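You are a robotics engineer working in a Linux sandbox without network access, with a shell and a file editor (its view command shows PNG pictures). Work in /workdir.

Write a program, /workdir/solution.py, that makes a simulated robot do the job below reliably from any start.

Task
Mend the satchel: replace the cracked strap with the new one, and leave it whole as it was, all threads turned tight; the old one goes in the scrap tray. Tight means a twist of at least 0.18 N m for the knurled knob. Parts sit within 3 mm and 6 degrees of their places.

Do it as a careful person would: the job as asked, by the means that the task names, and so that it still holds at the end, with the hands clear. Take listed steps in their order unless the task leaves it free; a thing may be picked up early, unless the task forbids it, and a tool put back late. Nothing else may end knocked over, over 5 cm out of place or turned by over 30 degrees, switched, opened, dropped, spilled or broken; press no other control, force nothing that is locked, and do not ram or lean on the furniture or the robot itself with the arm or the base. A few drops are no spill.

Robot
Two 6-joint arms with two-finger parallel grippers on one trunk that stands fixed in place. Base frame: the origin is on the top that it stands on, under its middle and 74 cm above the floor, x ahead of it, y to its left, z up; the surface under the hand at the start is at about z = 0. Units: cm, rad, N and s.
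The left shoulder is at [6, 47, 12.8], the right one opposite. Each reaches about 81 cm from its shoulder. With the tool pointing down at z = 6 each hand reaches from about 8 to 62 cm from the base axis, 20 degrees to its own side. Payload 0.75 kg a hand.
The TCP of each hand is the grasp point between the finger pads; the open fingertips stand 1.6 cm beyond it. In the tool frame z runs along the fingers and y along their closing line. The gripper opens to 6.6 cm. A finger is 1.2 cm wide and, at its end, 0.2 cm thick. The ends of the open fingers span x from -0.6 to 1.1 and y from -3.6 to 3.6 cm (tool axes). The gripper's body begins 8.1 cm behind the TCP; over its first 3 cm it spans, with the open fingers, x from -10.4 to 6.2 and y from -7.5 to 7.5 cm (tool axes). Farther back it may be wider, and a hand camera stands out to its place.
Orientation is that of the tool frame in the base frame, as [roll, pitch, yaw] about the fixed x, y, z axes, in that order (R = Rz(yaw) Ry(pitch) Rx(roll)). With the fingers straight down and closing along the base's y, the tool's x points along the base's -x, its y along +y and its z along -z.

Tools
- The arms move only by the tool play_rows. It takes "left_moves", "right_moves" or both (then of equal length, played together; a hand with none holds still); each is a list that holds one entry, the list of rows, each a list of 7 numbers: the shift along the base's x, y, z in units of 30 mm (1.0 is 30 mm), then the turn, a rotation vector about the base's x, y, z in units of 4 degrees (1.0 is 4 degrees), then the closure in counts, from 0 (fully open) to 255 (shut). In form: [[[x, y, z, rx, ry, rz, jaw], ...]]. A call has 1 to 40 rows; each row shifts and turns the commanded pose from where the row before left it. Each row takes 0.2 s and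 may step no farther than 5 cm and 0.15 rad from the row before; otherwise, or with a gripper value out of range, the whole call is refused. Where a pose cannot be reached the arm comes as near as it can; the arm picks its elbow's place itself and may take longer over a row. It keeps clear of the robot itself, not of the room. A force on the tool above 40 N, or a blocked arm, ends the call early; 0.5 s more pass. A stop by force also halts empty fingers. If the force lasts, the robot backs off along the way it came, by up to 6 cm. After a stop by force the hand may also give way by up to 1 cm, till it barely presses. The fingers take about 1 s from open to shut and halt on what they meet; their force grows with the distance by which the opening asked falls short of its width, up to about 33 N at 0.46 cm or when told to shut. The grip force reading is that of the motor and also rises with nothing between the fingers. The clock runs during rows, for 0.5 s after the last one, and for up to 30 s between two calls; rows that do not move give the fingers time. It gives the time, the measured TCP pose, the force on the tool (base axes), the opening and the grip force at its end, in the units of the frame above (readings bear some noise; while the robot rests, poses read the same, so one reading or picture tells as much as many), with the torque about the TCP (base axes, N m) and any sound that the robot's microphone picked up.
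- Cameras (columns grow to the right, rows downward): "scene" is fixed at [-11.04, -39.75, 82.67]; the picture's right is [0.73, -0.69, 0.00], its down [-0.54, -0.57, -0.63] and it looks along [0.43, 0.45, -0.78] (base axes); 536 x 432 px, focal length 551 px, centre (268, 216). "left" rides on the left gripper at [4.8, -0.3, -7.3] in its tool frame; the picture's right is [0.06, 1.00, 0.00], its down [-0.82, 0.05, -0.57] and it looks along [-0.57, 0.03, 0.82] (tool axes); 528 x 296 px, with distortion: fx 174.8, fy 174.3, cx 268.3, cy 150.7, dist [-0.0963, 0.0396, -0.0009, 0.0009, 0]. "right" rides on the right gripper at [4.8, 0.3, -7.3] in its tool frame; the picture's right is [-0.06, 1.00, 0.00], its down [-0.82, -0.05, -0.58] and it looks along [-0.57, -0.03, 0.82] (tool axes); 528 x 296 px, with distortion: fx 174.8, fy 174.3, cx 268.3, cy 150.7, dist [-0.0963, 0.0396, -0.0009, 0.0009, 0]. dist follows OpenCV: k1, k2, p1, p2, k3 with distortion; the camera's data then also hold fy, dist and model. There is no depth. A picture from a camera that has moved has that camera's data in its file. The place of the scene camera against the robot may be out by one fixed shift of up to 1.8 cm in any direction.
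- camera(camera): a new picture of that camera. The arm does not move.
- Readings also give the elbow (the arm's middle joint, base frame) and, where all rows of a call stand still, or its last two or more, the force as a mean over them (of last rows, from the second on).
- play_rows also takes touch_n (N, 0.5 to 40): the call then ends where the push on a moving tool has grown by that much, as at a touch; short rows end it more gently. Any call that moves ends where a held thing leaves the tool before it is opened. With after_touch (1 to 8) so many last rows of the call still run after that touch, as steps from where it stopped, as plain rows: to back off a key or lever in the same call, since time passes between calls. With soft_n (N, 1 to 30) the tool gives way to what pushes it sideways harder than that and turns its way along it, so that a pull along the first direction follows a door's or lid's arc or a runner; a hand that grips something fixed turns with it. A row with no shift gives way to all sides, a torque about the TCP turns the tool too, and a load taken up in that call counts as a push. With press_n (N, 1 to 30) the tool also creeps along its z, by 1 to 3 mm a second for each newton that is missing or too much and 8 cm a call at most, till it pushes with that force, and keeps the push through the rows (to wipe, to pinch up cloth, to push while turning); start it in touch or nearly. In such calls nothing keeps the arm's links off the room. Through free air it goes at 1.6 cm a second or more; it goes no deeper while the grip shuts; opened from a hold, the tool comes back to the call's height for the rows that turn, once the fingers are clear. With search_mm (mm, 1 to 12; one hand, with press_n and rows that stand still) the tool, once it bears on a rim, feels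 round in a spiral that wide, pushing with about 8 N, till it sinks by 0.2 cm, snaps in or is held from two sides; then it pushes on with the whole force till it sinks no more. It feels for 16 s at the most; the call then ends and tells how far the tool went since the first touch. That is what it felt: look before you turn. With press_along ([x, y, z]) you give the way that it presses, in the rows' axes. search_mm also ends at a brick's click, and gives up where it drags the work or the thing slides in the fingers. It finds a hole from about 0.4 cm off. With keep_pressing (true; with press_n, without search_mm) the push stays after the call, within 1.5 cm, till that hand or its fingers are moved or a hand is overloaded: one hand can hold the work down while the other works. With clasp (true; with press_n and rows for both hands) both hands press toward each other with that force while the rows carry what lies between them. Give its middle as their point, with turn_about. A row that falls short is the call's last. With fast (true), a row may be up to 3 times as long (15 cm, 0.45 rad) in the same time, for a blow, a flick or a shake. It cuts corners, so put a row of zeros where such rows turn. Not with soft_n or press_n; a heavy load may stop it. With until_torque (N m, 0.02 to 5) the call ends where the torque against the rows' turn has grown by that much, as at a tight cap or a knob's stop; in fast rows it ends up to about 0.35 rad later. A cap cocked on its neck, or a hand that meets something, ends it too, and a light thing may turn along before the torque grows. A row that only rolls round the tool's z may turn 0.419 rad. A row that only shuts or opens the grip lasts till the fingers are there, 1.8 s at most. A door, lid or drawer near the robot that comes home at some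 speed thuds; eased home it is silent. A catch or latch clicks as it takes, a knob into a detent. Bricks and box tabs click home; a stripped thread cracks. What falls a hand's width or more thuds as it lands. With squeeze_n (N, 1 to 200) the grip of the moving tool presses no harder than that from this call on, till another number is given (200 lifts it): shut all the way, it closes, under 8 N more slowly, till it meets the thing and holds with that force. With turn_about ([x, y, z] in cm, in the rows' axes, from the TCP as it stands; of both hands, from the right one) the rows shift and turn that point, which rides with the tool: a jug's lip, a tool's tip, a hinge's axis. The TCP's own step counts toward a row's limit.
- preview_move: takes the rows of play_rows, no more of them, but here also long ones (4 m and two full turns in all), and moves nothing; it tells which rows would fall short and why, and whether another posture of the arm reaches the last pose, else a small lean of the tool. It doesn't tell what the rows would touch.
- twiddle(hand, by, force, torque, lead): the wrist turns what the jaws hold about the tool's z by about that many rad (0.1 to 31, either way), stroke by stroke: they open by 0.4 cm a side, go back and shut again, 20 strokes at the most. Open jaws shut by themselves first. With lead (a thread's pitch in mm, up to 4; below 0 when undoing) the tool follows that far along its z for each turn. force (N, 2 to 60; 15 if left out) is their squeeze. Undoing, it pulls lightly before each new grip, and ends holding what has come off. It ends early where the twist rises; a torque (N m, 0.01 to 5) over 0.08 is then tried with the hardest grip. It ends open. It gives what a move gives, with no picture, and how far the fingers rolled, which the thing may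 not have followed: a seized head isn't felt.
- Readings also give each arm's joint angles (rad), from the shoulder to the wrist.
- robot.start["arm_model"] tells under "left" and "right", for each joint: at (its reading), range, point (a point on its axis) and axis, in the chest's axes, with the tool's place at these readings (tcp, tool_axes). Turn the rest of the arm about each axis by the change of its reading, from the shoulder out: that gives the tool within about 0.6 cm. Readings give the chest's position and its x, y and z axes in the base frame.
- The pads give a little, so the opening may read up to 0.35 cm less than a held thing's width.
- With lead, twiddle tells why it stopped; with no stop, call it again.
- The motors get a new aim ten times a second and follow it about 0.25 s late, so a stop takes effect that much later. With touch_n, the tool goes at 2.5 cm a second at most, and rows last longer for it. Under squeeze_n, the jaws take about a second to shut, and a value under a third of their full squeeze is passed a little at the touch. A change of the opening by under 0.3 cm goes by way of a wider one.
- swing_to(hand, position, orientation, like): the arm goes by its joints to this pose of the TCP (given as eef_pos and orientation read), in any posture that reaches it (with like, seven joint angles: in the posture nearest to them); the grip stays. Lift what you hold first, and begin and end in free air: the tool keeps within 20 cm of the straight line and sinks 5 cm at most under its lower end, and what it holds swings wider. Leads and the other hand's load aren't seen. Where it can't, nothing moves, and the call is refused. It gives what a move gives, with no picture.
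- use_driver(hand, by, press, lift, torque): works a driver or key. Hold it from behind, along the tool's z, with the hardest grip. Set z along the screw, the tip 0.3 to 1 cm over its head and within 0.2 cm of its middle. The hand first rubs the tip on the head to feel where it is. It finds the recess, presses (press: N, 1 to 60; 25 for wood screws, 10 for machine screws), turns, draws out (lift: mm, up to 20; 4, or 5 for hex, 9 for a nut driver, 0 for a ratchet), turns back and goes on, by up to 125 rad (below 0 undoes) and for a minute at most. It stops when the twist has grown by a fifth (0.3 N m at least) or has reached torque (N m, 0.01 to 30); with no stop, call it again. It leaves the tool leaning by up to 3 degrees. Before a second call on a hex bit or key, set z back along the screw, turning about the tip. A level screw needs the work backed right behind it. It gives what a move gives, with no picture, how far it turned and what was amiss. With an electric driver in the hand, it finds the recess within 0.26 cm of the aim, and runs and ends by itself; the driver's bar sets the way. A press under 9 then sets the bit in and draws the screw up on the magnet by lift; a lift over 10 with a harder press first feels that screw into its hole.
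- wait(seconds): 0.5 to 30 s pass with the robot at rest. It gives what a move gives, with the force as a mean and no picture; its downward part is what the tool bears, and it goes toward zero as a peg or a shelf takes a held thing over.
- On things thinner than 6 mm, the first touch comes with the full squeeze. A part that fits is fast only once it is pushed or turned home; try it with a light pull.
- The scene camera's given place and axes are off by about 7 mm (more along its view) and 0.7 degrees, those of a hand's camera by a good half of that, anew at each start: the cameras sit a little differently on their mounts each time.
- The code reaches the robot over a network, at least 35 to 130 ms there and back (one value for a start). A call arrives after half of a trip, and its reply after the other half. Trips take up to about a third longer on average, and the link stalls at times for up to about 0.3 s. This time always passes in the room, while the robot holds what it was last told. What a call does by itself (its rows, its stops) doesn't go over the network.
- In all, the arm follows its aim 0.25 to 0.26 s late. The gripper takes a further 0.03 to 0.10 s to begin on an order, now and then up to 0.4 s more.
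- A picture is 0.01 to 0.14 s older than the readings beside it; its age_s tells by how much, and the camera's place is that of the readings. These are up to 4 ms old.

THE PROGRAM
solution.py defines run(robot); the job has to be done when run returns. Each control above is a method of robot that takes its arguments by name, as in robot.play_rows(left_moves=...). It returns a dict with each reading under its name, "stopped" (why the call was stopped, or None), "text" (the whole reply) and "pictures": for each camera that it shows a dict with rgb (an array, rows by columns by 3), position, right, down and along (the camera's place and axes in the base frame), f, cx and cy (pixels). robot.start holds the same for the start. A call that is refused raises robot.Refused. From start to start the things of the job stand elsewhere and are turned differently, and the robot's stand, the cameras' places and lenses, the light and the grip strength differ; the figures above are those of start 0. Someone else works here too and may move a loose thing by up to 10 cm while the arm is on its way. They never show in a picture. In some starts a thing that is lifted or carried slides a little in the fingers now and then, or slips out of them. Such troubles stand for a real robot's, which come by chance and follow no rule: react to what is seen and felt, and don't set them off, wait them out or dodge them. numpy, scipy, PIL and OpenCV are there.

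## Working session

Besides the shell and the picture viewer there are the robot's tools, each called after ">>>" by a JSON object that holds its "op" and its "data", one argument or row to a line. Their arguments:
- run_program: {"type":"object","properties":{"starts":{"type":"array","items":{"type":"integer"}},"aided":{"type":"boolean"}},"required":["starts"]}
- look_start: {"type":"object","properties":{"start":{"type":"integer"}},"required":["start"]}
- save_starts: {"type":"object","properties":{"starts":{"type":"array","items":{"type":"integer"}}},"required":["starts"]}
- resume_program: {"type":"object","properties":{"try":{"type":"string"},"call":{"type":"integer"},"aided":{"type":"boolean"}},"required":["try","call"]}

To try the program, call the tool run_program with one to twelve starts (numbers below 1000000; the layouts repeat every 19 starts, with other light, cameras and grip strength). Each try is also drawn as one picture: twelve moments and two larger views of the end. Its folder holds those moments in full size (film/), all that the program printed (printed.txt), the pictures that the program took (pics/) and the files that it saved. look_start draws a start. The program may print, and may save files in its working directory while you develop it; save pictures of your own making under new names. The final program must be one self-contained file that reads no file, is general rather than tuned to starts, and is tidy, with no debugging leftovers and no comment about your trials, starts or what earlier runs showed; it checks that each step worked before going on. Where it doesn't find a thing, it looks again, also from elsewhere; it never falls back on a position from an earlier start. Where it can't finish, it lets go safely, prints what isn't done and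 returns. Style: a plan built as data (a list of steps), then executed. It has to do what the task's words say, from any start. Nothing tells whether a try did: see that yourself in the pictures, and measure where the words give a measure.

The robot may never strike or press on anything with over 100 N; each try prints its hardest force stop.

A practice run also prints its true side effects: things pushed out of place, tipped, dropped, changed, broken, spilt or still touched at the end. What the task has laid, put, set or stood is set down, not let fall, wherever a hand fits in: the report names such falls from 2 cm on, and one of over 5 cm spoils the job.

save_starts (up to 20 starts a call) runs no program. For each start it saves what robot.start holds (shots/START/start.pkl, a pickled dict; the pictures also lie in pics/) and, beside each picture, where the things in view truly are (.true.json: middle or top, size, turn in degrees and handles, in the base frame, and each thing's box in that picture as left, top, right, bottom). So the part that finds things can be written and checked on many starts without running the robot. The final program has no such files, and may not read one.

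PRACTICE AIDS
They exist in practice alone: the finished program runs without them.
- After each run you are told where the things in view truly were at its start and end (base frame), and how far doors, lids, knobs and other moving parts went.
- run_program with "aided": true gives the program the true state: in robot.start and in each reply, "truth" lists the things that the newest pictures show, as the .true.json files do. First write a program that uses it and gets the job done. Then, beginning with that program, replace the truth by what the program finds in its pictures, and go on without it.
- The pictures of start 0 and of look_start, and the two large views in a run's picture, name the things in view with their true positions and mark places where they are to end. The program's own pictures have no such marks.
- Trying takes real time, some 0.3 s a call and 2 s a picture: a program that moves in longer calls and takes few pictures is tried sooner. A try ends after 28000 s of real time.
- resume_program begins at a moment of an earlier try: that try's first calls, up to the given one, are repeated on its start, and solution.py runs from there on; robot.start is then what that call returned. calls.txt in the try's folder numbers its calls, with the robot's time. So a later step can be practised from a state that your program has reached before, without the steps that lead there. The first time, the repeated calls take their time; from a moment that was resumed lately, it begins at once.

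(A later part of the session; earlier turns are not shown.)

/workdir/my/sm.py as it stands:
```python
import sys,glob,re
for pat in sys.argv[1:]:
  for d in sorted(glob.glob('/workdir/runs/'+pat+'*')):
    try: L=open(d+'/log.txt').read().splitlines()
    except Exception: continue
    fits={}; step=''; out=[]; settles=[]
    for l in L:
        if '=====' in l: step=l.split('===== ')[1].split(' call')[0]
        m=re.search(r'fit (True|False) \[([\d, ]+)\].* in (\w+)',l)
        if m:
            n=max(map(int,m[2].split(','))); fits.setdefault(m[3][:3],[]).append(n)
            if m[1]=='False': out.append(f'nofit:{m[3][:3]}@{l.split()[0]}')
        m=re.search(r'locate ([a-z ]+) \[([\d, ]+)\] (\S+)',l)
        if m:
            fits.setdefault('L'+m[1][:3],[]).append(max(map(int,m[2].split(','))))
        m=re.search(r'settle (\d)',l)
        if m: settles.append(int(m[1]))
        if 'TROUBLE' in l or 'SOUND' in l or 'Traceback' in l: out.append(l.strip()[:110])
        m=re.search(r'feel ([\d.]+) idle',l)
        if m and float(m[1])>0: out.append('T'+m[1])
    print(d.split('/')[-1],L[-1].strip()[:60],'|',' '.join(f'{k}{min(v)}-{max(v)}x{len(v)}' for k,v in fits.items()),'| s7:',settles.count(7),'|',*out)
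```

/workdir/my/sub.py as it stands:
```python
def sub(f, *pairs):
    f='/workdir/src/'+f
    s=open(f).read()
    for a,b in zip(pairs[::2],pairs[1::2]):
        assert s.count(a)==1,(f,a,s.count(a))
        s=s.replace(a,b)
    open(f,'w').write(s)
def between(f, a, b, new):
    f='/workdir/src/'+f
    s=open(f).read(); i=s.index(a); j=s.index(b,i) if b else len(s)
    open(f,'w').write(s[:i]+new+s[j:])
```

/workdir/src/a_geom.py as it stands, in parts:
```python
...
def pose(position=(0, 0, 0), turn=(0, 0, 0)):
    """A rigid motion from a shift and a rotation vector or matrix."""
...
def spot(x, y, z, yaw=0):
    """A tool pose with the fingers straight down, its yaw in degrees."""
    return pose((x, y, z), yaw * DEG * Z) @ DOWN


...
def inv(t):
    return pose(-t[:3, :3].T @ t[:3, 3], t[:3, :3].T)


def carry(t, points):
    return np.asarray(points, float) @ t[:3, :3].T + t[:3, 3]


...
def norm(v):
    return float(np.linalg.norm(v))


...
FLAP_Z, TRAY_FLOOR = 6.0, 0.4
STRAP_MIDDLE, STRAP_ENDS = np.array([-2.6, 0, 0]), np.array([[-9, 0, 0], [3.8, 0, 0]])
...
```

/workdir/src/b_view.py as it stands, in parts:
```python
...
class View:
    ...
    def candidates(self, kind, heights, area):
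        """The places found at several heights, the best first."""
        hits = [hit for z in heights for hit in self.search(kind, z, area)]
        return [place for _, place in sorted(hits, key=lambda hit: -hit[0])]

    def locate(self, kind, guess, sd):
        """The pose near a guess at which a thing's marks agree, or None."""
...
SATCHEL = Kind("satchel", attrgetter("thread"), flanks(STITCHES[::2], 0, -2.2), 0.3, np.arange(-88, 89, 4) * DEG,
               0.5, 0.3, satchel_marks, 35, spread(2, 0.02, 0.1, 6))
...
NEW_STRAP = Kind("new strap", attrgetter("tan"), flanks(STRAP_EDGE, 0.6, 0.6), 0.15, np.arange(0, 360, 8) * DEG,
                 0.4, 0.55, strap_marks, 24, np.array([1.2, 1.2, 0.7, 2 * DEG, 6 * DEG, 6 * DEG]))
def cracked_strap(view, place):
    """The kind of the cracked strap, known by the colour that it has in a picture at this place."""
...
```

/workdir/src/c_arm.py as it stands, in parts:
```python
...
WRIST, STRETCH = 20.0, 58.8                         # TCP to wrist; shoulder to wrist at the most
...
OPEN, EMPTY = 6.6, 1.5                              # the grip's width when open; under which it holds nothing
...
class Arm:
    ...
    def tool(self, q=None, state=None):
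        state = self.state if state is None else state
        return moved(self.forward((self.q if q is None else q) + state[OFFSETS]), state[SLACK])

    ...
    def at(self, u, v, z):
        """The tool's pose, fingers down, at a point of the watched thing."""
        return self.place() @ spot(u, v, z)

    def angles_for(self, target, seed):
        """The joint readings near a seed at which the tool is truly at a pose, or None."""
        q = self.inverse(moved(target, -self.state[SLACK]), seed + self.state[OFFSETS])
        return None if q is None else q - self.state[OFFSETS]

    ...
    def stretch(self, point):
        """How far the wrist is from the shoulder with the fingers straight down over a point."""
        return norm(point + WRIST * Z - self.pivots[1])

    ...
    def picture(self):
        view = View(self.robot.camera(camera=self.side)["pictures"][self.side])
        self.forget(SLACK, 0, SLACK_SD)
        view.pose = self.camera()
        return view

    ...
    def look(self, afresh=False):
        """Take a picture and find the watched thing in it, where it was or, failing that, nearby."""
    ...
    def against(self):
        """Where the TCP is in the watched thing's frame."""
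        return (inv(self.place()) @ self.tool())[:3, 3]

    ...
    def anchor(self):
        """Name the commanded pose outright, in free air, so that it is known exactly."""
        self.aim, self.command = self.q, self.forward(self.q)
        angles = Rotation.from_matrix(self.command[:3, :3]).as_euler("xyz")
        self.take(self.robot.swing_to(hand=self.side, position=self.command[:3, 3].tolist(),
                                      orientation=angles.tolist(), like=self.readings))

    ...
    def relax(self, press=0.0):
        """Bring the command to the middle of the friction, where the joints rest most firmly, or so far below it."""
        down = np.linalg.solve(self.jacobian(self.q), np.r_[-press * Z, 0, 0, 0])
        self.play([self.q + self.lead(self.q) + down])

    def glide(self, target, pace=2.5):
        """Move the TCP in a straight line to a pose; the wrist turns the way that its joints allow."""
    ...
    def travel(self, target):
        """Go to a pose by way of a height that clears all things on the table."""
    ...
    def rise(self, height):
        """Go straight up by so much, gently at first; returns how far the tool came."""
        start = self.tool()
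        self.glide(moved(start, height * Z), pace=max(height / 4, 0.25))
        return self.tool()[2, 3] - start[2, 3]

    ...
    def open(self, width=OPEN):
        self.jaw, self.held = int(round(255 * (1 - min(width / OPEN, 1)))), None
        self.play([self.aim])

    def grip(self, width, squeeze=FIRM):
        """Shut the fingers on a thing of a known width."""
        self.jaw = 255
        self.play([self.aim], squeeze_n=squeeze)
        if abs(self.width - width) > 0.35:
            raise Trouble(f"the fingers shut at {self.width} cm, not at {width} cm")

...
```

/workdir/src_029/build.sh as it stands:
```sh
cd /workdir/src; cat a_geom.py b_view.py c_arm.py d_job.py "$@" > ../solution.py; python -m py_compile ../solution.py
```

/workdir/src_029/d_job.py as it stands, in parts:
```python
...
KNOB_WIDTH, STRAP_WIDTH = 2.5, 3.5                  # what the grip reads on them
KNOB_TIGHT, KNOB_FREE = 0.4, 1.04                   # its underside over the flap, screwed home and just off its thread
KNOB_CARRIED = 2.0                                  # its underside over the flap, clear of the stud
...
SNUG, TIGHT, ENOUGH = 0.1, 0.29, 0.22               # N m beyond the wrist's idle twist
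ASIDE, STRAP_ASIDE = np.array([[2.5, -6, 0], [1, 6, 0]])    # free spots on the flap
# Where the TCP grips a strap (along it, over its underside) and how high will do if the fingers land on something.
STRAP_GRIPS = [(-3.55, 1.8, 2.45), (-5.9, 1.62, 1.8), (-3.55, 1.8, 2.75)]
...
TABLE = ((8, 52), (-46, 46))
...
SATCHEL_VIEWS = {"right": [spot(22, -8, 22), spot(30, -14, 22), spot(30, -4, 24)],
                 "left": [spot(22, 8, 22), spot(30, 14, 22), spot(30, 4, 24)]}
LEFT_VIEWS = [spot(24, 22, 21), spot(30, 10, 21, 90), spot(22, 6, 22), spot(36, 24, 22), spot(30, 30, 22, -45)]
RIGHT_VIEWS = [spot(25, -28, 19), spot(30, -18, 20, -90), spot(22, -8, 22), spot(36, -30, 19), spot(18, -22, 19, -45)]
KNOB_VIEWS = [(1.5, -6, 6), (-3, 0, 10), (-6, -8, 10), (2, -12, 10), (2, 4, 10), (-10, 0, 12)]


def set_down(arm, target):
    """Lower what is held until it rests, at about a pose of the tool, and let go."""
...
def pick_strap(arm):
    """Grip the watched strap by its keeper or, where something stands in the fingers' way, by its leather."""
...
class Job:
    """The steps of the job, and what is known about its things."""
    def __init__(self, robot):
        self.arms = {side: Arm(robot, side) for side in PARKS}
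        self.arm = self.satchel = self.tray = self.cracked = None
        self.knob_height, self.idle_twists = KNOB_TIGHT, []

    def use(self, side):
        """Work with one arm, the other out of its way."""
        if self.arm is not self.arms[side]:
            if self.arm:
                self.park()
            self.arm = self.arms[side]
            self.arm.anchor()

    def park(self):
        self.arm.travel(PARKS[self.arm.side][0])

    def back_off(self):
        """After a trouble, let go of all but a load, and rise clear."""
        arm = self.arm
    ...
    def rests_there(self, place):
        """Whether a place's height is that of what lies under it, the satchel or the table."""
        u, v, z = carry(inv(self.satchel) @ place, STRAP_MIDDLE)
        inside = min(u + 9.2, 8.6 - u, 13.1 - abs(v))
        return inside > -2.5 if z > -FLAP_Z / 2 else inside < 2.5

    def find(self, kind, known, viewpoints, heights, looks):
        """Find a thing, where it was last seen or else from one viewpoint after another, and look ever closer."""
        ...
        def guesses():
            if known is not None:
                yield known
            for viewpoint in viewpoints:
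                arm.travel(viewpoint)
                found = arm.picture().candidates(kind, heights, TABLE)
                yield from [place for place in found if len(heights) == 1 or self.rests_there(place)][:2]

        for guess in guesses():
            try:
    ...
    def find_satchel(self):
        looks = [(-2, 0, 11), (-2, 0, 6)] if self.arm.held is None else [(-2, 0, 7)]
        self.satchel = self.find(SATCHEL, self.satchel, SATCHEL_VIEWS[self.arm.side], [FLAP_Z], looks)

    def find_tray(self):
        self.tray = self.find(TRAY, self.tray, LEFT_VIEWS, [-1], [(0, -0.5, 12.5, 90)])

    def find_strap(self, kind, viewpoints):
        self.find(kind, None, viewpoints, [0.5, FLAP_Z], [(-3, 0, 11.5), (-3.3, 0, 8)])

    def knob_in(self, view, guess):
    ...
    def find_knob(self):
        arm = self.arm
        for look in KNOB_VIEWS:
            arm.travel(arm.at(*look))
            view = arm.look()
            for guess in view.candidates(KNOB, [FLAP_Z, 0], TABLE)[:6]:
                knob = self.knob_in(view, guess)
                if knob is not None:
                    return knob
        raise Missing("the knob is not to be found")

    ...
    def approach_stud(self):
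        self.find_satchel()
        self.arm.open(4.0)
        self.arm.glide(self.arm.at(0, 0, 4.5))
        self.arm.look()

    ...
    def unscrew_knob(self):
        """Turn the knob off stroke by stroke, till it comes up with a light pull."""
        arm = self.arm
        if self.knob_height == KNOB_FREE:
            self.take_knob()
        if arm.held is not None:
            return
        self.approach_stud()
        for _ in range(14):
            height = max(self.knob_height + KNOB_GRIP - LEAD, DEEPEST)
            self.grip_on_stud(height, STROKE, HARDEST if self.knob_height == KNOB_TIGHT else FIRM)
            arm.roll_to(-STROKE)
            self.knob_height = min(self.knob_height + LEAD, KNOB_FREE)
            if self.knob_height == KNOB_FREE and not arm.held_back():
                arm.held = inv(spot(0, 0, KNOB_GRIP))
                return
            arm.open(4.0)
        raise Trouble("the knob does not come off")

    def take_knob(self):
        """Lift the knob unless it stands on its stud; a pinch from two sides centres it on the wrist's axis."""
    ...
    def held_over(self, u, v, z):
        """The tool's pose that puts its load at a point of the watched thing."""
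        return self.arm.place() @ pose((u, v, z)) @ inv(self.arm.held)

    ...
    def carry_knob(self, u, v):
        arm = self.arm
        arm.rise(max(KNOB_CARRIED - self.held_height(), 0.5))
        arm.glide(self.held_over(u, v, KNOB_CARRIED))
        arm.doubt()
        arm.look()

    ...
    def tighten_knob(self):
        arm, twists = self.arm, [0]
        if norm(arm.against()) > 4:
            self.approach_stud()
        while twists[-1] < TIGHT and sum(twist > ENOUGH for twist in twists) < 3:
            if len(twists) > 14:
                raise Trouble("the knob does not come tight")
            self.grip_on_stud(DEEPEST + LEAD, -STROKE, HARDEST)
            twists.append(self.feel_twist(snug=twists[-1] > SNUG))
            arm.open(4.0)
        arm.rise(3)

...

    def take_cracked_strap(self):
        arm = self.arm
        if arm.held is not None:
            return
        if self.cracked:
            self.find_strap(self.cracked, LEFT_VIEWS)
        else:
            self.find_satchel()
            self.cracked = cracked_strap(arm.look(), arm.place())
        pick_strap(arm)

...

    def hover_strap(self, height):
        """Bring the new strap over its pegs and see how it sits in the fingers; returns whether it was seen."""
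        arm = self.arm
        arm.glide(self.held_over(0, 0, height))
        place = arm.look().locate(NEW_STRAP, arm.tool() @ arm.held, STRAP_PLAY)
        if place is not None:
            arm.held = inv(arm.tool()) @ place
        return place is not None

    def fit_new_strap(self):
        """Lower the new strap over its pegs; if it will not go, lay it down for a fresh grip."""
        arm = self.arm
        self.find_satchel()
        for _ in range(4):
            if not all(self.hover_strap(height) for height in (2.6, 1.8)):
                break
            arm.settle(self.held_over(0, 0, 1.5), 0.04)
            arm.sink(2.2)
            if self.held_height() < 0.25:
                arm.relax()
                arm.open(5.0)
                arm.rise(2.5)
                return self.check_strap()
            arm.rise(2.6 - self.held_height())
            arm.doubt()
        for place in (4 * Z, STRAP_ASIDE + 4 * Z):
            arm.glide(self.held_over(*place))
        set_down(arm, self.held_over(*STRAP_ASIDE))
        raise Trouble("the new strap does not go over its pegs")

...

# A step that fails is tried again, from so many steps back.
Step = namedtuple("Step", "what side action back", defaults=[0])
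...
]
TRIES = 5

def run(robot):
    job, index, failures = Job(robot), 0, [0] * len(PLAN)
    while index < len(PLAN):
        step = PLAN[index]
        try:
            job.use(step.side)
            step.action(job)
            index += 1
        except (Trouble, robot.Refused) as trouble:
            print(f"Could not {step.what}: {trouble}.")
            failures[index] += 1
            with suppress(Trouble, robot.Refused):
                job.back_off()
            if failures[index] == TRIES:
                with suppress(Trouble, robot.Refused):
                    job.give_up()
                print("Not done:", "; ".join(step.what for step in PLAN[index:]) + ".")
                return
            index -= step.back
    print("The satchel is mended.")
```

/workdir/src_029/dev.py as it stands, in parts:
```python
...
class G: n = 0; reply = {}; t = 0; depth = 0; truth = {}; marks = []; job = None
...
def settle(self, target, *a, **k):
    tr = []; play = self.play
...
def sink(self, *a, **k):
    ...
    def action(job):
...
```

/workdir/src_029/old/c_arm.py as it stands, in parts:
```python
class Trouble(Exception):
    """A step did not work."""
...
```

```bash
cd /workdir; python - <<'E'
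exec(open('/workdir/my/sub.py').read())
sub('d_job.py',
'''ASIDE, STRAP_ASIDE = np.array([[2.5, -6, 0], [1, 6, 0]])    # free spots on the flap
''','''KNOB_ASIDE, STRAP_ASIDE = np.array([[2.5, 5.5, 0], [2.5, 10, 0]])   # free spots on the flap's left half
OVER_STUD, OVER_KEEPER = np.array([[0, 0, 3], [-3.55, 0, 3]])       # where a hand has to get to
''',
'''LEFT_VIEWS = [spot(24, 22, 21), spot(30, 10, 21, 90), spot(22, 6, 22), spot(36, 24, 22), spot(30, 30, 22, -45)]
RIGHT_VIEWS = [spot(25, -28, 19), spot(30, -18, 20, -90), spot(22, -8, 22), spot(36, -30, 19), spot(18, -22, 19, -45)]
KNOB_VIEWS = [(1.5, -6, 6), (-3, 0, 10), (-6, -8, 10), (2, -12, 10), (2, 4, 10), (-10, 0, 12)]
''','''TABLE_VIEWS = {"right": [spot(25, -28, 19), spot(30, -18, 20, -90), spot(22, -8, 22), spot(36, -30, 19),
                         spot(18, -22, 19, -45)],
               "left": [spot(24, 22, 21), spot(30, 10, 21, 90), spot(22, 6, 22), spot(36, 24, 22),
                        spot(30, 30, 22, -45)]}
KNOB_VIEWS = [(1.5, 5.5, 6), (-3, 0, 10), (-6, 8, 10), (2, 12, 10), (2, -4, 10), (-10, 0, 12)]
''',
'''        self.arm = self.satchel = self.tray = self.cracked = None
''','''        self.arm = self.satchel = self.tray = self.strap = self.mishap = None
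        self.cracked = {}                           # each camera sees the cracked strap's colour in its own way
''',
'''        """Work with one arm, the other out of its way."""
        if self.arm is not self.arms[side]:
            if self.arm:
                self.park()
            self.arm = self.arms[side]
            self.arm.anchor()
''','''        """Work with one arm, the other out of its way; an arm with a load stays at work."""
        if self.arm:
            if side in (None, self.arm.side) or self.arm.held is not None:
                return
            self.park()
        self.arm = self.arms[side]
        self.arm.anchor()

    def side_for(self, point):
        """The present side if its arm reaches a point, and otherwise the nearer one."""
        if self.arm.stretch(point) < STRETCH:
            return self.arm.side
        return min(self.arms, key=lambda side: self.arms[side].stretch(point))

    def get_at(self, find, point):
        """Find a thing with an arm that reaches a given point of it."""
        find()
        side = self.side_for(carry(self.arm.place(), point))
        if side != self.arm.side:
            self.use(side)
            find()
''',
'''        arm = self.arm
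        if arm.width < EMPTY:
            arm.held = None
''','''        arm = self.arm
        self.mishap = arm.tool()[:3, 3]
        if arm.width < EMPTY:
            arm.held = None
''',
'''            for viewpoint in viewpoints:
                arm.travel(viewpoint)
                found = arm.picture().candidates(kind, heights, TABLE)
                yield from [place for place in found if len(heights) == 1 or self.rests_there(place)][:2]
''','''            for viewpoint in viewpoints:
                with suppress(Missing):
                    arm.travel(viewpoint)
                found = arm.picture().candidates(kind, heights, TABLE)
                yield from [place for place in found if len(heights) == 1 or self.rests_there(place)][:2]
''',
'''self.tray, LEFT_VIEWS, [-1]''','''self.tray, TABLE_VIEWS[self.arm.side], [-1]''',
'''    def find_strap(self, kind, viewpoints):
        self.find(kind, None, viewpoints, [0.5, FLAP_Z], [(-3, 0, 11.5), (-3.3, 0, 8)])
''','''    def find_strap(self, kind):
        """Find a loose strap; after a mishap, look first where that happened."""
        viewpoints = TABLE_VIEWS[self.arm.side]
        if self.mishap is not None:
            viewpoints = [spot(self.mishap[0] - 4, self.mishap[1], 19), self.satchel @ spot(-3, 0, 12), *viewpoints]
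        self.strap = self.find(kind, self.strap, viewpoints, [0.5, FLAP_Z], [(-3, 0, 11.5), (-3.3, 0, 8)])

    def find_new_strap(self):
        self.find_strap(NEW_STRAP)

    def find_cracked_strap(self):
        """Find the cracked strap: at first on its pegs, where its colour is learnt, and later by that colour."""
        if self.arm.side in self.cracked:
            return self.find_strap(self.cracked[self.arm.side])
        self.find_satchel()
        self.cracked[self.arm.side] = cracked_strap(self.arm.look(), self.arm.place())
''',
'''            arm.travel(arm.at(*look))
            view = arm.look()
''','''            arm.travel(arm.at(*arm.mine(look)))
            view = arm.look()
''',
'''        self.find_satchel()
        self.arm.open(4.0)
''','''        self.get_at(self.find_satchel, OVER_STUD)
        self.arm.open(4.0)
''',
'''        arm = self.arm
        if self.knob_height == KNOB_FREE:
            self.take_knob()
        if arm.held is not None:
            return
        self.approach_stud()
        for _ in range(14):
''','''        if self.knob_height == KNOB_FREE:
            self.take_knob()
        if self.arm.held is not None:
            return
        self.approach_stud()
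        arm = self.arm
        for _ in range(14):
''',
'''        arm = self.arm
        self.carry_knob(0, -3)
        arm.glide(self.held_over(*ASIDE[:2], KNOB_CARRIED))
        set_down(arm, self.held_over(*ASIDE))
        if norm(carry(inv(arm.place()), self.find_knob()[:3, 3]) - ASIDE) > 2:
''','''        arm = self.arm
        aside = arm.mine(KNOB_ASIDE)
        self.carry_knob(0, 3 * arm.outward)
        arm.glide(self.held_over(*aside[:2], KNOB_CARRIED))
        set_down(arm, self.held_over(*aside))
        if norm(carry(inv(arm.place()), self.find_knob()[:3, 3]) - aside) > 2:
''',
'''        arm, twists = self.arm, [0]
        if norm(arm.against()) > 4:
            self.approach_stud()
''','''        if norm(self.arm.against()) > 4:
            self.approach_stud()
        arm, twists = self.arm, [0]
''')
between('d_job.py','    def take_cracked_strap(self):','    def hover_strap(','''    def take_strap(self, find):
        if self.arm.held is None:
            self.get_at(find, OVER_KEEPER)
            self.strap = None
            pick_strap(self.arm)
            self.mishap = None

    def lay_strap_aside(self, side):
        """Lay the held strap on the flap, on the half nearer to the arm that is to pick it up."""
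        aside = self.arms[side].mine(STRAP_ASIDE)
        for place in (4 * Z, aside + 4 * Z):
            self.arm.glide(self.held_over(*place))
        set_down(self.arm, self.held_over(*aside))
        self.strap = self.arm.place() @ pose(aside)

    def hand_over(self, find, goal):
        """If the held strap has to go where only the other arm reaches, pass it to that arm by way of the flap."""
        side = self.side_for(goal)
        if side == self.arm.side:
            return False
        self.find_satchel()
        self.lay_strap_aside(side)
        self.use(side)
        find()
        self.strap = None
        pick_strap(self.arm)
        return True

    def take_cracked_strap(self):
        self.take_strap(self.find_cracked_strap)

    def bring_cracked_strap(self):
        self.hand_over(self.find_cracked_strap, self.tray[:3, 3] + 3 * Z)
        self.find_tray()

    def scrap_cracked_strap(self):
        arm, kind = self.arm, self.cracked[self.arm.side]
        goal = np.array([0, 0, TRAY_FLOOR]) - STRAP_MIDDLE
        for height in (7, 3.5):
            arm.glide(self.held_over(*goal + height * Z))
        set_down(arm, self.held_over(*goal))
        arm.glide(arm.at(-3, 0, 12))
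        strap = arm.look().locate(kind, arm.place() @ pose(goal), kind.sd)
        if strap is None or (np.abs(carry(inv(arm.place()) @ strap, STRAP_ENDS)) > [8.4, 5, 2]).any():
            raise Trouble("the cracked strap does not lie in the tray")
        self.mishap = None

    def take_new_strap(self):
        self.take_strap(self.find_new_strap)

    def bring_new_strap(self):
        self.find_satchel()
        if self.hand_over(self.find_new_strap, carry(self.satchel, OVER_STUD)):
            self.find_satchel()

''')
sub('d_job.py',
'''        arm = self.arm
        self.find_satchel()
        for _ in range(4):
''','''        arm = self.arm
        for _ in range(4):
''',
'''        for place in (4 * Z, STRAP_ASIDE + 4 * Z):
            arm.glide(self.held_over(*place))
        set_down(arm, self.held_over(*STRAP_ASIDE))
''','''        self.lay_strap_aside(arm.side)
''')
between('d_job.py','# A step that fails','TRIES = 5','''# A step without a side goes on with the arm at work. One that fails is tried again, from so many steps back.
Step = namedtuple("Step", "what action side back", defaults=[None, 0])
PLAN = [
    Step("ready the right hand", Job.ready_hand, side="right"),
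    Step("ready the left hand", Job.ready_hand, side="left"),
    Step("find the scrap tray", Job.find_tray),
    Step("unscrew the knob", Job.unscrew_knob, side="right"),
    Step("set the knob aside", Job.set_knob_aside, back=1),
    Step("take off the cracked strap", Job.take_cracked_strap, side="left"),
    Step("bring the cracked strap to the scrap tray", Job.bring_cracked_strap, back=1),
    Step("lay the cracked strap in the scrap tray", Job.scrap_cracked_strap, back=2),
    Step("pick up the new strap", Job.take_new_strap, side="right"),
    Step("bring the new strap to the satchel", Job.bring_new_strap, back=1),
    Step("fit the new strap", Job.fit_new_strap, back=2),
    Step("pick up the knob", Job.take_knob),
    Step("start the knob on its thread", Job.start_knob, back=1),
    Step("turn the knob tight", Job.tighten_knob, back=2),
    Step("check the new strap", Job.check_strap),
    Step("clear the hand", Job.park),
]
''')
sub('c_arm.py','''    def angles_for(self, target, seed):
''','''    def mine(self, point):
        """A point given for the left side, mirrored to this arm's side."""
        return np.multiply(point, [1, self.outward, 1])

    def angles_for(self, target, seed):
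''')
E
cd src; sh build.sh dev.py; sed -n 38,140p d_job.py
```

```text
    arm.rise(3)


def pick_strap(arm):
    """Grip the watched strap by its keeper or, where something stands in the fingers' way, by its leather."""
    arm.open(4.4)
    for along, height, highest in STRAP_GRIPS:
        arm.glide(arm.at(along, 0, 4.6))
        arm.look()
        down = -arm.place()[:3, 2]
        arm.settle(arm.at(along, 0, 3.6), 0.08, down)
        arm.sink(arm.against()[2] - height, down)
        if arm.against()[2] < highest:
            arm.relax()
            arm.grip(STRAP_WIDTH)
            arm.held = inv(spot(*arm.against() * [1, 0, 1]))
            arm.rise(1.8)
            return
    raise Trouble(f"the fingers do not get down beside the {arm.kind.name}")


class Job:
    """The steps of the job, and what is known about its things."""

    def __init__(self, robot):
        self.arms = {side: Arm(robot, side) for side in PARKS}
        self.arm = self.satchel = self.tray = self.strap = self.mishap = None
        self.cracked = {}                           # each camera sees the cracked strap's colour in its own way
        self.knob_height, self.idle_twists = KNOB_TIGHT, []

    def use(self, side):
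        """Work with one arm, the other out of its way; an arm with a load stays at work."""
        if self.arm:
            if side in (None, self.arm.side) or self.arm.held is not None:
                return
            self.park()
        self.arm = self.arms[side]
        self.arm.anchor()

    def side_for(self, point):
        """The present side if its arm reaches a point, and otherwise the nearer one."""
        if self.arm.stretch(point) < STRETCH:
            return self.arm.side
        return min(self.arms, key=lambda side: self.arms[side].stretch(point))

    def get_at(self, find, point):
        """Find a thing with an arm that reaches a given point of it."""
        find()
        side = self.side_for(carry(self.arm.place(), point))
        if side != self.arm.side:
            self.use(side)
            find()

    def park(self):
        self.arm.travel(PARKS[self.arm.side][0])

    def back_off(self):
        """After a trouble, let go of all but a load, and rise clear."""
        arm = self.arm
        self.mishap = arm.tool()[:3, 3]
        if arm.width < EMPTY:
            arm.held = None
        elif arm.held is None and arm.jaw == 255:
            arm.open(arm.width + 1.2)
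        arm.rise(max(CLEAR - arm.tool()[2, 3], 2))
        if arm.held is None:
            arm.open()
        arm.anchor()

    def give_up(self):
        """Put down what is carried, right where it is, and clear the hand."""
        if self.arm.held is not None:
            self.arm.sink(CLEAR + 10)
            self.arm.open(self.arm.width + 1.2)
            self.arm.rise(3)
        self.park()

    # finding things

    def rests_there(self, place):
        """Whether a place's height is that of what lies under it, the satchel or the table."""
        u, v, z = carry(inv(self.satchel) @ place, STRAP_MIDDLE)
        inside = min(u + 9.2, 8.6 - u, 13.1 - abs(v))
        return inside > -2.5 if z > -FLAP_Z / 2 else inside < 2.5

    def find(self, kind, known, viewpoints, heights, looks):
        """Find a thing, where it was last seen or else from one viewpoint after another, and look ever closer."""
        arm = self.arm

        def guesses():
            if known is not None:
                yield known
            for viewpoint in viewpoints:
                with suppress(Missing):
                    arm.travel(viewpoint)
                found = arm.picture().candidates(kind, heights, TABLE)
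                yield from [place for place in found if len(heights) == 1 or self.rests_there(place)][:2]

        for guess in guesses():
            try:
                arm.watch(kind, guess)
                for i, look in enumerate(looks):
                    arm.travel(levelled(arm.place()) @ spot(*look))
```

```bash
cd /workdir; python - <<'E'
exec(open('/workdir/my/sub.py').read())
between('d_job.py','def pick_strap(arm):','class Job:','')
sub('d_job.py',
'''        self.cracked = {}                           # each camera sees the cracked strap's colour in its own way
        self.knob_height, self.idle_twists = KNOB_TIGHT, []
''','''        self.cracked, self.on_pegs = {}, True       # the cracked strap, as each hand's camera sees it
        self.knob_height, self.idle_twists = KNOB_TIGHT, []

    def perform(self, step):
        self.use(step.side)
        step.action(self)
        self.mishap = None
''',
'''        looks = [(-2, 0, 11), (-2, 0, 6)] if self.arm.held is None else [(-2, 0, 7)]
        self.satchel = self.find(SATCHEL, self.satchel, SATCHEL_VIEWS[self.arm.side], [FLAP_Z], looks)
''','''        """Find the satchel; a hand that comes to it for the first time also learns the cracked strap's colour."""
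        arm = self.arm
        looks = [(-2, 0, 11), (-2, 0, 6)] if arm.held is None else [(-2, 0, 7)]
        self.satchel = self.find(SATCHEL, self.satchel, SATCHEL_VIEWS[arm.side], [FLAP_Z], looks)
        if arm.side not in self.cracked:
            self.cracked[arm.side] = cracked_strap(arm.look(), arm.place())
''',
'''        """Find the cracked strap: at first on its pegs, where its colour is learnt, and later by that colour."""
        if self.arm.side in self.cracked:
            return self.find_strap(self.cracked[self.arm.side])
        self.find_satchel()
        self.cracked[self.arm.side] = cracked_strap(self.arm.look(), self.arm.place())
''','''        if self.on_pegs:
            self.find_satchel()
        else:
            self.find_strap(self.cracked[self.arm.side])
''',
'''    def take_strap(self, find):
        if self.arm.held is None:
            self.get_at(find, OVER_KEEPER)
            self.strap = None
            pick_strap(self.arm)
            self.mishap = None
''','''    def pick_strap(self):
        """Grip the watched strap by its keeper or, where something stands in the fingers' way, by its leather."""
        arm = self.arm
        arm.open(4.4)
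        for along, height, highest in STRAP_GRIPS:
            arm.glide(arm.at(along, 0, 4.6))
            arm.look()
            down = -arm.place()[:3, 2]
            arm.settle(arm.at(along, 0, 3.6), 0.08, down)
            arm.sink(arm.against()[2] - height, down)
            if arm.against()[2] < highest:
                arm.relax()
                arm.grip(STRAP_WIDTH)
                arm.held = inv(spot(*arm.against() * [1, 0, 1]))
                self.strap, self.on_pegs = None, False
                arm.rise(1.8)
                return
        raise Trouble("the fingers do not get down beside the strap")

    def take_strap(self, find):
        if self.arm.held is None:
            self.get_at(find, OVER_KEEPER)
            self.pick_strap()
''',
'''        find()
        self.strap = None
        pick_strap(self.arm)
        return True
''','''        find()
        self.pick_strap()
        return True
''',
'''            raise Trouble("the cracked strap does not lie in the tray")
        self.mishap = None
''','''            raise Trouble("the cracked strap does not lie in the tray")
''',
'''            job.use(step.side)
            step.action(job)
''','''            job.perform(step)
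''')
E
cd src; sh build.sh dev.py
```

```text
(no output)
```

>>> {"op": "run_program", "data": {
  "starts": [55,46,38,42],
  "aided": true
}}

```text
start 55: the program ran to its end; ended at 824 s after 578 calls; force stops 0; side effects: none; picture: runs/030_start55/film.png
truly, at the start (base frame, cm): leather satchel middle [32.9, -8.2, 3.6], turned -86.0 degrees; new strap middle [39.2, -36.5, 1.1], turned -82.0 degrees; knurled knob middle [29.9, -8.4, 7.2], turned -86.0 degrees; cracked strap middle [27.3, -8.6, 6.6], turned -86.0 degrees; scrap tray top [35.2, 14.5, 0.4], turned -96.0 degrees; scrap tray middle [35.2, 14.5, 1.3], turned -96.0 degrees; strap rest middle [44.6, -30.2, 0.9], turned -80.0 degrees; leaflet middle [61.2, -0.8, 13.3], turned -84.0 degrees
truly, at the end (base frame, cm): leather satchel middle [32.4, -8.7, 3.6], turned -85.0 degrees; new strap middle [26.8, -9.1, 6.6], turned -85.0 degrees; knurled knob middle [29.5, -9.0, 7.2], turned -116.0 degrees; cracked strap middle [35.5, 14.4, 1.0], turned -96.0 degrees; scrap tray top [35.2, 14.5, 0.4], turned -96.0 degrees; strap rest middle [44.6, -30.1, 0.9], turned -79.0 degrees; scrap tray middle [35.2, 14.5, 1.3], turned -96.0 degrees; leaflet middle [39.9, 60.5, 13.3], turned -90.0 degrees; leaflet middle [61.2, -0.8, 13.3], turned -84.0 degrees
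Could not bring the cracked strap to the scrap tray: stopped in row 3 (left hand): the held thing left the tool; the commanded pose is now the measured one.
The satchel is mended.

start 46: the program ran to its end; ended at 849 s after 559 calls; force stops 0; side effects: none; picture: runs/030_start46/film.png
truly, at the start (base frame, cm): leather satchel middle [33.6, -7.6, 3.6], turned -90.0 degrees; new strap middle [39.6, -34.0, 1.4], turned 91.0 degrees; knurled knob middle [30.6, -7.6, 7.2], turned -90.0 degrees; cracked strap middle [28.0, -7.6, 6.6], turned -90.0 degrees; scrap tray top [38.9, 15.0, 0.4], turned -88.0 degrees; strap rest middle [37.8, -37.6, 0.9], turned -99.0 degrees; scrap tray middle [38.9, 15.0, 1.3], turned -88.0 degrees; leaflet middle [59.8, -18.8, 13.3], turned -85.0 degrees
truly, at the end (base frame, cm): leather satchel middle [33.1, -8.2, 3.6], turned -89.0 degrees; new strap middle [27.5, -8.2, 6.6], turned -89.0 degrees; knurled knob middle [30.1, -8.2, 7.2], turned -133.0 degrees; cracked strap middle [39.2, 14.9, 1.0], turned -88.0 degrees; scrap tray top [38.9, 15.0, 0.4], turned -88.0 degrees; strap rest middle [37.8, -37.6, 0.9], turned -99.0 degrees; scrap tray middle [38.9, 15.0, 1.3], turned -88.0 degrees; leaflet middle [59.8, -18.8, 13.3], turned -85.0 degrees; leaflet middle [39.9, 60.5, 13.3], turned -90.0 degrees
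The satchel is mended.

start 38: the program ran to its end; ended at 778 s after 530 calls; force stops 0; side effects: none; picture: runs/030_start38/film.png
truly, at the start (base frame, cm): leather satchel middle [35.8, -0.3, 3.6], turned -89.0 degrees; new strap middle [19.0, -7.1, 0.6], turned -171.0 degrees; knurled knob middle [32.8, -0.3, 7.2], turned -89.0 degrees; cracked strap middle [30.2, -0.4, 6.6], turned -89.0 degrees; scrap tray top [29.6, 22.6, 0.4], turned -107.0 degrees; strap rest middle [31.0, -28.0, 0.9], turned -90.0 degrees; scrap tray middle [29.6, 22.6, 1.3], turned -107.0 degrees; leaflet middle [59.7, -7.9, 13.3], turned -90.0 degrees
truly, at the end (base frame, cm): leather satchel middle [35.0, -1.4, 3.6], turned -89.0 degrees; new strap middle [29.3, -1.4, 6.6], turned -89.0 degrees; knurled knob middle [32.0, -1.4, 7.2], turned -140.0 degrees; cracked strap middle [29.9, 22.3, 1.0], turned -107.0 degrees; scrap tray top [29.6, 22.6, 0.4], turned -107.0 degrees; strap rest middle [31.0, -28.0, 0.9], turned -90.0 degrees; scrap tray middle [29.6, 22.6, 1.3], turned -107.0 degrees; leaflet middle [59.7, -7.9, 13.3], turned -90.0 degrees; leaflet middle [34.9, 65.5, 13.3], turned -90.0 degrees
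Could not pick up the new strap: the new strap has moved.
The satchel is mended.

start 42: the program ran to its end; ended at 786 s after 525 calls; force stops 0; side effects: none; picture: runs/030_start42/film.png
truly, at the start (base frame, cm): leather satchel middle [26.9, -4.7, 3.6], turned -75.0 degrees; new strap middle [36.1, -35.0, 1.4], turned 96.0 degrees; knurled knob middle [24.1, -5.5, 7.2], turned -75.0 degrees; cracked strap middle [21.5, -6.2, 6.6], turned -75.0 degrees; scrap tray top [32.6, 19.2, 0.4], turned -97.0 degrees; scrap tray middle [32.6, 19.2, 1.3], turned -97.0 degrees; leaflet middle [57.8, 3.1, 13.3], turned -85.0 degrees; strap rest middle [31.9, -31.2, 0.9], turned -94.0 degrees
truly, at the end (base frame, cm): leather satchel middle [26.5, -5.3, 3.6], turned -74.0 degrees; new strap middle [21.0, -6.8, 6.6], turned -74.0 degrees; knurled knob middle [23.6, -6.1, 7.2], turned -103.0 degrees; cracked strap middle [32.8, 19.0, 1.0], turned -96.0 degrees; scrap tray top [32.6, 19.2, 0.4], turned -97.0 degrees; strap rest middle [31.9, -31.2, 0.9], turned -94.0 degrees; scrap tray middle [32.6, 19.2, 1.3], turned -97.0 degrees; leaflet middle [39.9, 65.5, 13.3], turned -90.0 degrees; leaflet middle [57.8, 3.1, 13.3], turned -85.0 degrees; type holder middle [16.0, 65.5, 1.2], turned -90.0 degrees
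The satchel is mended.
```

```bash
cd /workdir; python my/sm.py 030; cut -c1-210 runs/030_start55/log.txt | awk '/take off the cracked/{f=1} /pick up the new/{f=0} f'
```

```text
030_start38 778.0  PRINT The satchel is mended. | scr34-50x3 sat70-117x33 Lkno19-24x3 Lcra68-68x1 new0-54x7 Lnew51-54x4 | s7: 2 | nofit:new@356.9 356.9  TROUBLE the new strap has moved T0.31
030_start42 785.5  PRINT The satchel is mended. | scr41-51x3 sat53-111x34 Lkno20-24x3 Lcra66-66x1 new42-55x3 Lnew54-54x4 | s7: 2 | T0.3
030_start46 849.4  PRINT The satchel is mended. | scr41-52x3 sat65-103x36 Lkno17-22x3 cra54-64x3 Lcra68-68x1 new52-54x3 Lnew52-54x4 | s7: 1 | T0.33
030_start55 824.1  PRINT The satchel is mended. | scr31-51x3 sat71-120x36 Lkno17-18x3 cra53-63x6 Lcra67-67x1 new48-48x3 Lnew51-54x4 | s7: 1 | 336.8  TROUBLE stopped in row 3 (left hand): the held thing left the tool; the commanded pose is now the measu T0.32
 249.1  ===== take off the cracked strap call 117
 255.0  PIC p19
 255.0  search satchel 5.998766880851528 [(0.46, 29.4, -9.5, 8.0)]
 255.0  fit True [89, 89, 89, 89] place [29.66 -8.47  6.   -0.03 -0.    5.45] l in satch [ -2.82   1.    11.81 -15.05  -4.53   0.49] F [-2.   4.2 -1.7] tw 0.02 w 6.61
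 256.8  PIC p20
 256.8  search satchel 5.996063770291025 [(0.54, 29.7, -8.5, 4.0)]
 256.8  fit True [84, 84, 84, 84] place [29.6  -8.4   5.99 -0.04 -0.02  5.23] l in satch [ -1.95  -0.05   5.89 -11.43  -3.2    0.14] F [-2.3  5.5 -2.5] tw 0.03 w 6.61
 256.8  PIC p21
 256.8  fit True [81] place [29.59 -8.39  5.99 -0.05 -0.02  5.19] l in satch [ -1.94  -0.07   5.85 -11.4   -3.19   0.15] F [-2.3  5.5 -2.5] tw 0.03 w 6.61
 267.6  PIC p22
 267.6  search satchel 5.993535723148087 [(0.59, 28.6, -7.9, 8.0)]
 267.6  fit True [83, 83, 83, 83] place [28.85 -8.07  5.99 -0.04 -0.01  5.9 ] r in satch [-1.22 -0.62 11.04 -0.09  0.06 -0.98] F [-1.3 -2.8  0.4] tw 0.06 w 3.71
 269.3  PIC p23
 269.3  search satchel 5.993961553487514 [(0.53, 28.9, -8.1, 8.0)]
 269.3  fit True [86, 86, 86, 86] place [28.86 -8.09  5.99 -0.06 -0.02  5.77] r in satch [-1.85 -0.11  6.04  0.22 -0.1  -0.01] F [-0.3  0.3  1.1] tw 0.01 w 3.71
 271.8  PIC p24
 271.8  fit True [111] place [28.86 -8.11  5.99 -0.05 -0.    5.86] r in satch [-3.44 -0.06  4.66  0.05 -0.1  -0.19] F [1.6 3.2 0.5] tw 0.01 w 4.41
 273.8  settle 1 [ 4 -2 -5] [-0.12 -0.15 -0.37]
 282.3  sink False 0.14/1 0.30/1 0.59/1 0.66/2 0.93/1 1.04/1 1.18/1 1.44/1 1.71/1 r in satch [-3.58  0.01  1.85 -0.15 -0.16 -0.41] F [-0.2 -1.   1.3] tw 0.06 w 4.41
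 284.2  grip (3.5,) r in satch [-3.59  0.08  1.82  0.01 -0.13 -0.46] F [-0.6  1.   0.8] tw 0.01 w 3.62 19.2
 286.2  rise 1.8 1.64 r in satch [-3.64  0.04  3.46 -0.15  0.05 -0.48] F [ 0.1 -0.4 -2. ] tw -0.02 w 3.62
 286.2  ===== bring the cracked strap to the scrap tray call 144
 287.3  PIC p25 crac ([28.8, -8.6, 11.6], -85.0, 0)
 287.3  search satchel 5.993527437021982 [(0.5, 28.9, -8.1, 4.0)]
 287.3  fit True [91, 91, 91, 91] place [28.85 -8.1   5.99 -0.04 -0.03  5.86] r in satch [-2.1  -0.04  6.83  0.02  0.27 -0.15] F [-0.2  0.8 -2.7] tw -0.01 w 3.62
 298.2  sink True 0.20/0 0.59/0 0.73/1 0.92/0 1.01/4 1.00/8 r in satch [-1.08  9.92  1.76 -0.07  0.13 -0.12] F [ 1.4 -0.4  7.9] tw 0.03 w 3.62
 301.9  rise 3 2.93 r in satch [-1.12  9.88  4.71 -0.06  0.04 -0.01] F [ 0.6  0.8 -1.2] tw -0.02 w 4.81
 313.3  PIC p26 crac ([28.8, 1.4, 6.6], -85.0, 0)
 313.3  search cracked strap 5.986299688360389 [(0.99, 31.3, 1.9, 8.0), (0.71, 24.1, 0.7, -168.0)]
 313.3  fit True [61, 61, 61, 61] place [30.93  1.74  6.39 -1.19 -0.4   5.18] l in crack [-3.53  0.27 11.1   1.22  0.21  0.27] F [-1.2  3.8 -2.5] tw -0.02 w 6.61
 314.8  PIC p27
 314.8  search cracked strap 6.3867674139106345 [(0.95, 31.1, 1.5, 0.0)]
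 314.8  fit True [60, 60, 60, 60] place [30.92  1.74  6.29 -1.81  0.16  5.2 ] l in crack [-3.44 -0.26  8.07  1.93 -0.37  0.19] F [-0.5 -0.3  0.6] tw 0.03 w 6.61
 317.5  PIC p28
 317.5  fit True [54] place [30.94  1.75  6.21 -2.15  0.06  5.34] l in crack [-3.62  0.02  4.56  0.76  0.27  0.07] F [ 1.8 -4.6  0.7] tw -0.00 w 4.39
 321.5  settle 2 [ -5 11 -24] [ 2 -7 12] [-0.14 -0.25  0.26]
 331.0  sink False 0.13/0 0.40/0 0.53/1 0.77/1 0.88/2 1.04/0 1.29/1 1.48/0 1.69/2 1.79/1 l in crack [-3.57 -0.08  1.92 -0.12 -0.23  0.15] F [0.1 0.6 1.1] tw -0.06 w 4.39
 332.9  grip (3.5,) l in crack [-3.61  0.06  1.93  0.33 -0.14  0.15] F [-1.2  2.5  0.1] tw -0.01 w 3.62 19.4
 334.8  rise 1.8 1.63 l in crack [-3.56  0.08  3.56  0.86 -0.02  0.11] F [ 0.  -0.4 -0.9] tw -0.05 w 3.62
 336.8  STOPPED stopped in row 3 (left hand): the held thing left the tool; the commanded pose is now the measured one w 0.16 F [-0.2  1.4 -0.5] 
 336.8  TROUBLE stopped in row 3 (left hand): the held thing left the tool; the commanded pose is now the measured one
 336.8  PRINT Could not bring the cracked strap to the scrap tray: stopped in row 3 (left hand): the held thing left the tool; the commanded pose is now the measured one.
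 338.8  rise 2 3.02 l in scrap [ -6.66 -13.46  15.54  -2.12  -0.44  10.45] F [ 0.7 -0.6 -2.2] tw -0.00 w 0.0
 341.1  ===== take off the cracked strap call 187
 342.4  PIC p29 crac ([28.3, 1.7, 6.6], -86.0, 0)
 342.4  search cracked strap 0.5 []
 342.4  search cracked strap 6.0 [(0.98, 30.4, 2.0, 8.0)]
 343.9  PIC p30
 343.9  search cracked strap 6.0 [(0.97, 30.6, 1.8, 0.0)]
 343.9  fit True [62, 62, 62, 62] place [30.43  1.94  6.34  0.12  0.27  5.14] l in crack [-3.07  0.07 11.08 -0.04 -0.13  3.02] F [-2.2  3.7 -0.5] tw -0.03 w 6.61
 345.4  PIC p31
 345.4  search cracked strap 6.344256764532708 [(0.96, 30.6, 1.7, 0.0)]
 345.4  fit True [63, 63, 62, 62] place [30.44  1.94  6.26 -0.64  0.19  5.16] l in crack [-3.14 -0.12  8.02  0.69 -0.18  0.18] F [ 2.3 -4.9  0.4] tw 0.07 w 6.61
 348.4  PIC p32
 348.4  fit True [53] place [30.43  1.94  6.19 -0.2  -0.18  5.1 ] l in crack [-3.4   0.07  4.73 -0.28  0.38  0.1 ] F [ 1.6 -3.2  0.4] tw -0.02 w 4.39
 352.4  settle 2 [ -7 -11  7] [ 3 2 -3] [ 0.08 -0.12 -0.13]
 360.9  sink False 0.11/0 0.21/0 0.37/2 0.60/1 0.86/0 1.03/1 1.26/0 1.42/2 1.61/1 l in crack [-3.58 -0.06  1.95 -0.06 -0.15 -0.17] F [0.7 0.3 1.4] tw -0.03 w 4.39
 362.8  grip (3.5,) l in crack [-3.56 -0.01  1.92  0.06 -0.12 -0.19] F [-0.1  0.8 -0.5] tw 0.05 w 3.62 19.3
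 364.7  rise 1.8 1.62 l in crack [-3.59  0.02  3.55  0.13  0.05 -0.17] F [-0.1 -0.6 -2.5] tw -0.01 w 3.62
 364.7  ===== bring the cracked strap to the scrap tray call 210
 370.1  PIC p33 crac ([35.5, 14.6, 9.9], -6.0, 0)
 370.1  search scrap tray -0.9085551182789168 [(0.5, 34.8, 14.4, -6.0)]
 370.1  fit True [31, 31, 31, 31] place [34.77 14.76 -0.34  1.06 -0.3  -5.84] l in scrap [ 0.39 -0.78 11.5  -0.58  1.12 90.35] F [ 2.1 -2.8  0.2] tw -0.04 w 3.62
 370.1  ===== lay the cracked strap in the scrap tray call 213
 382.0  sink True 0.08/2 0.32/2 0.52/2 0.63/4 l in scrap [-0.96 -0.04  2.68 -0.08 -0.09 -0.12] F [ 0.  -0.3  3.9] tw -0.02 w 3.62
 385.6  rise 3 2.88 l in scrap [-0.89  0.1   5.58  0.26 -0.1  -0.07] F [ 0.2  0.2 -1. ] tw -0.01 w 4.81
 387.2  PIC p34 crac ([35.5, 14.4, 1.0], -96.0, 0)
 387.2  fit True [50] place [34.84 14.75 -0.35  0.75 -0.21 -6.31] l in scrap [-2.96 -0.09 11.98  0.4  -0.06  0.13] F [ 0.2  0.9 -1.7] tw -0.04 w 4.81
 387.2  locate cracked strap [67, 67] [ 0.33 -0.11 -0.28 -0.44 -1.94  0.14]
```

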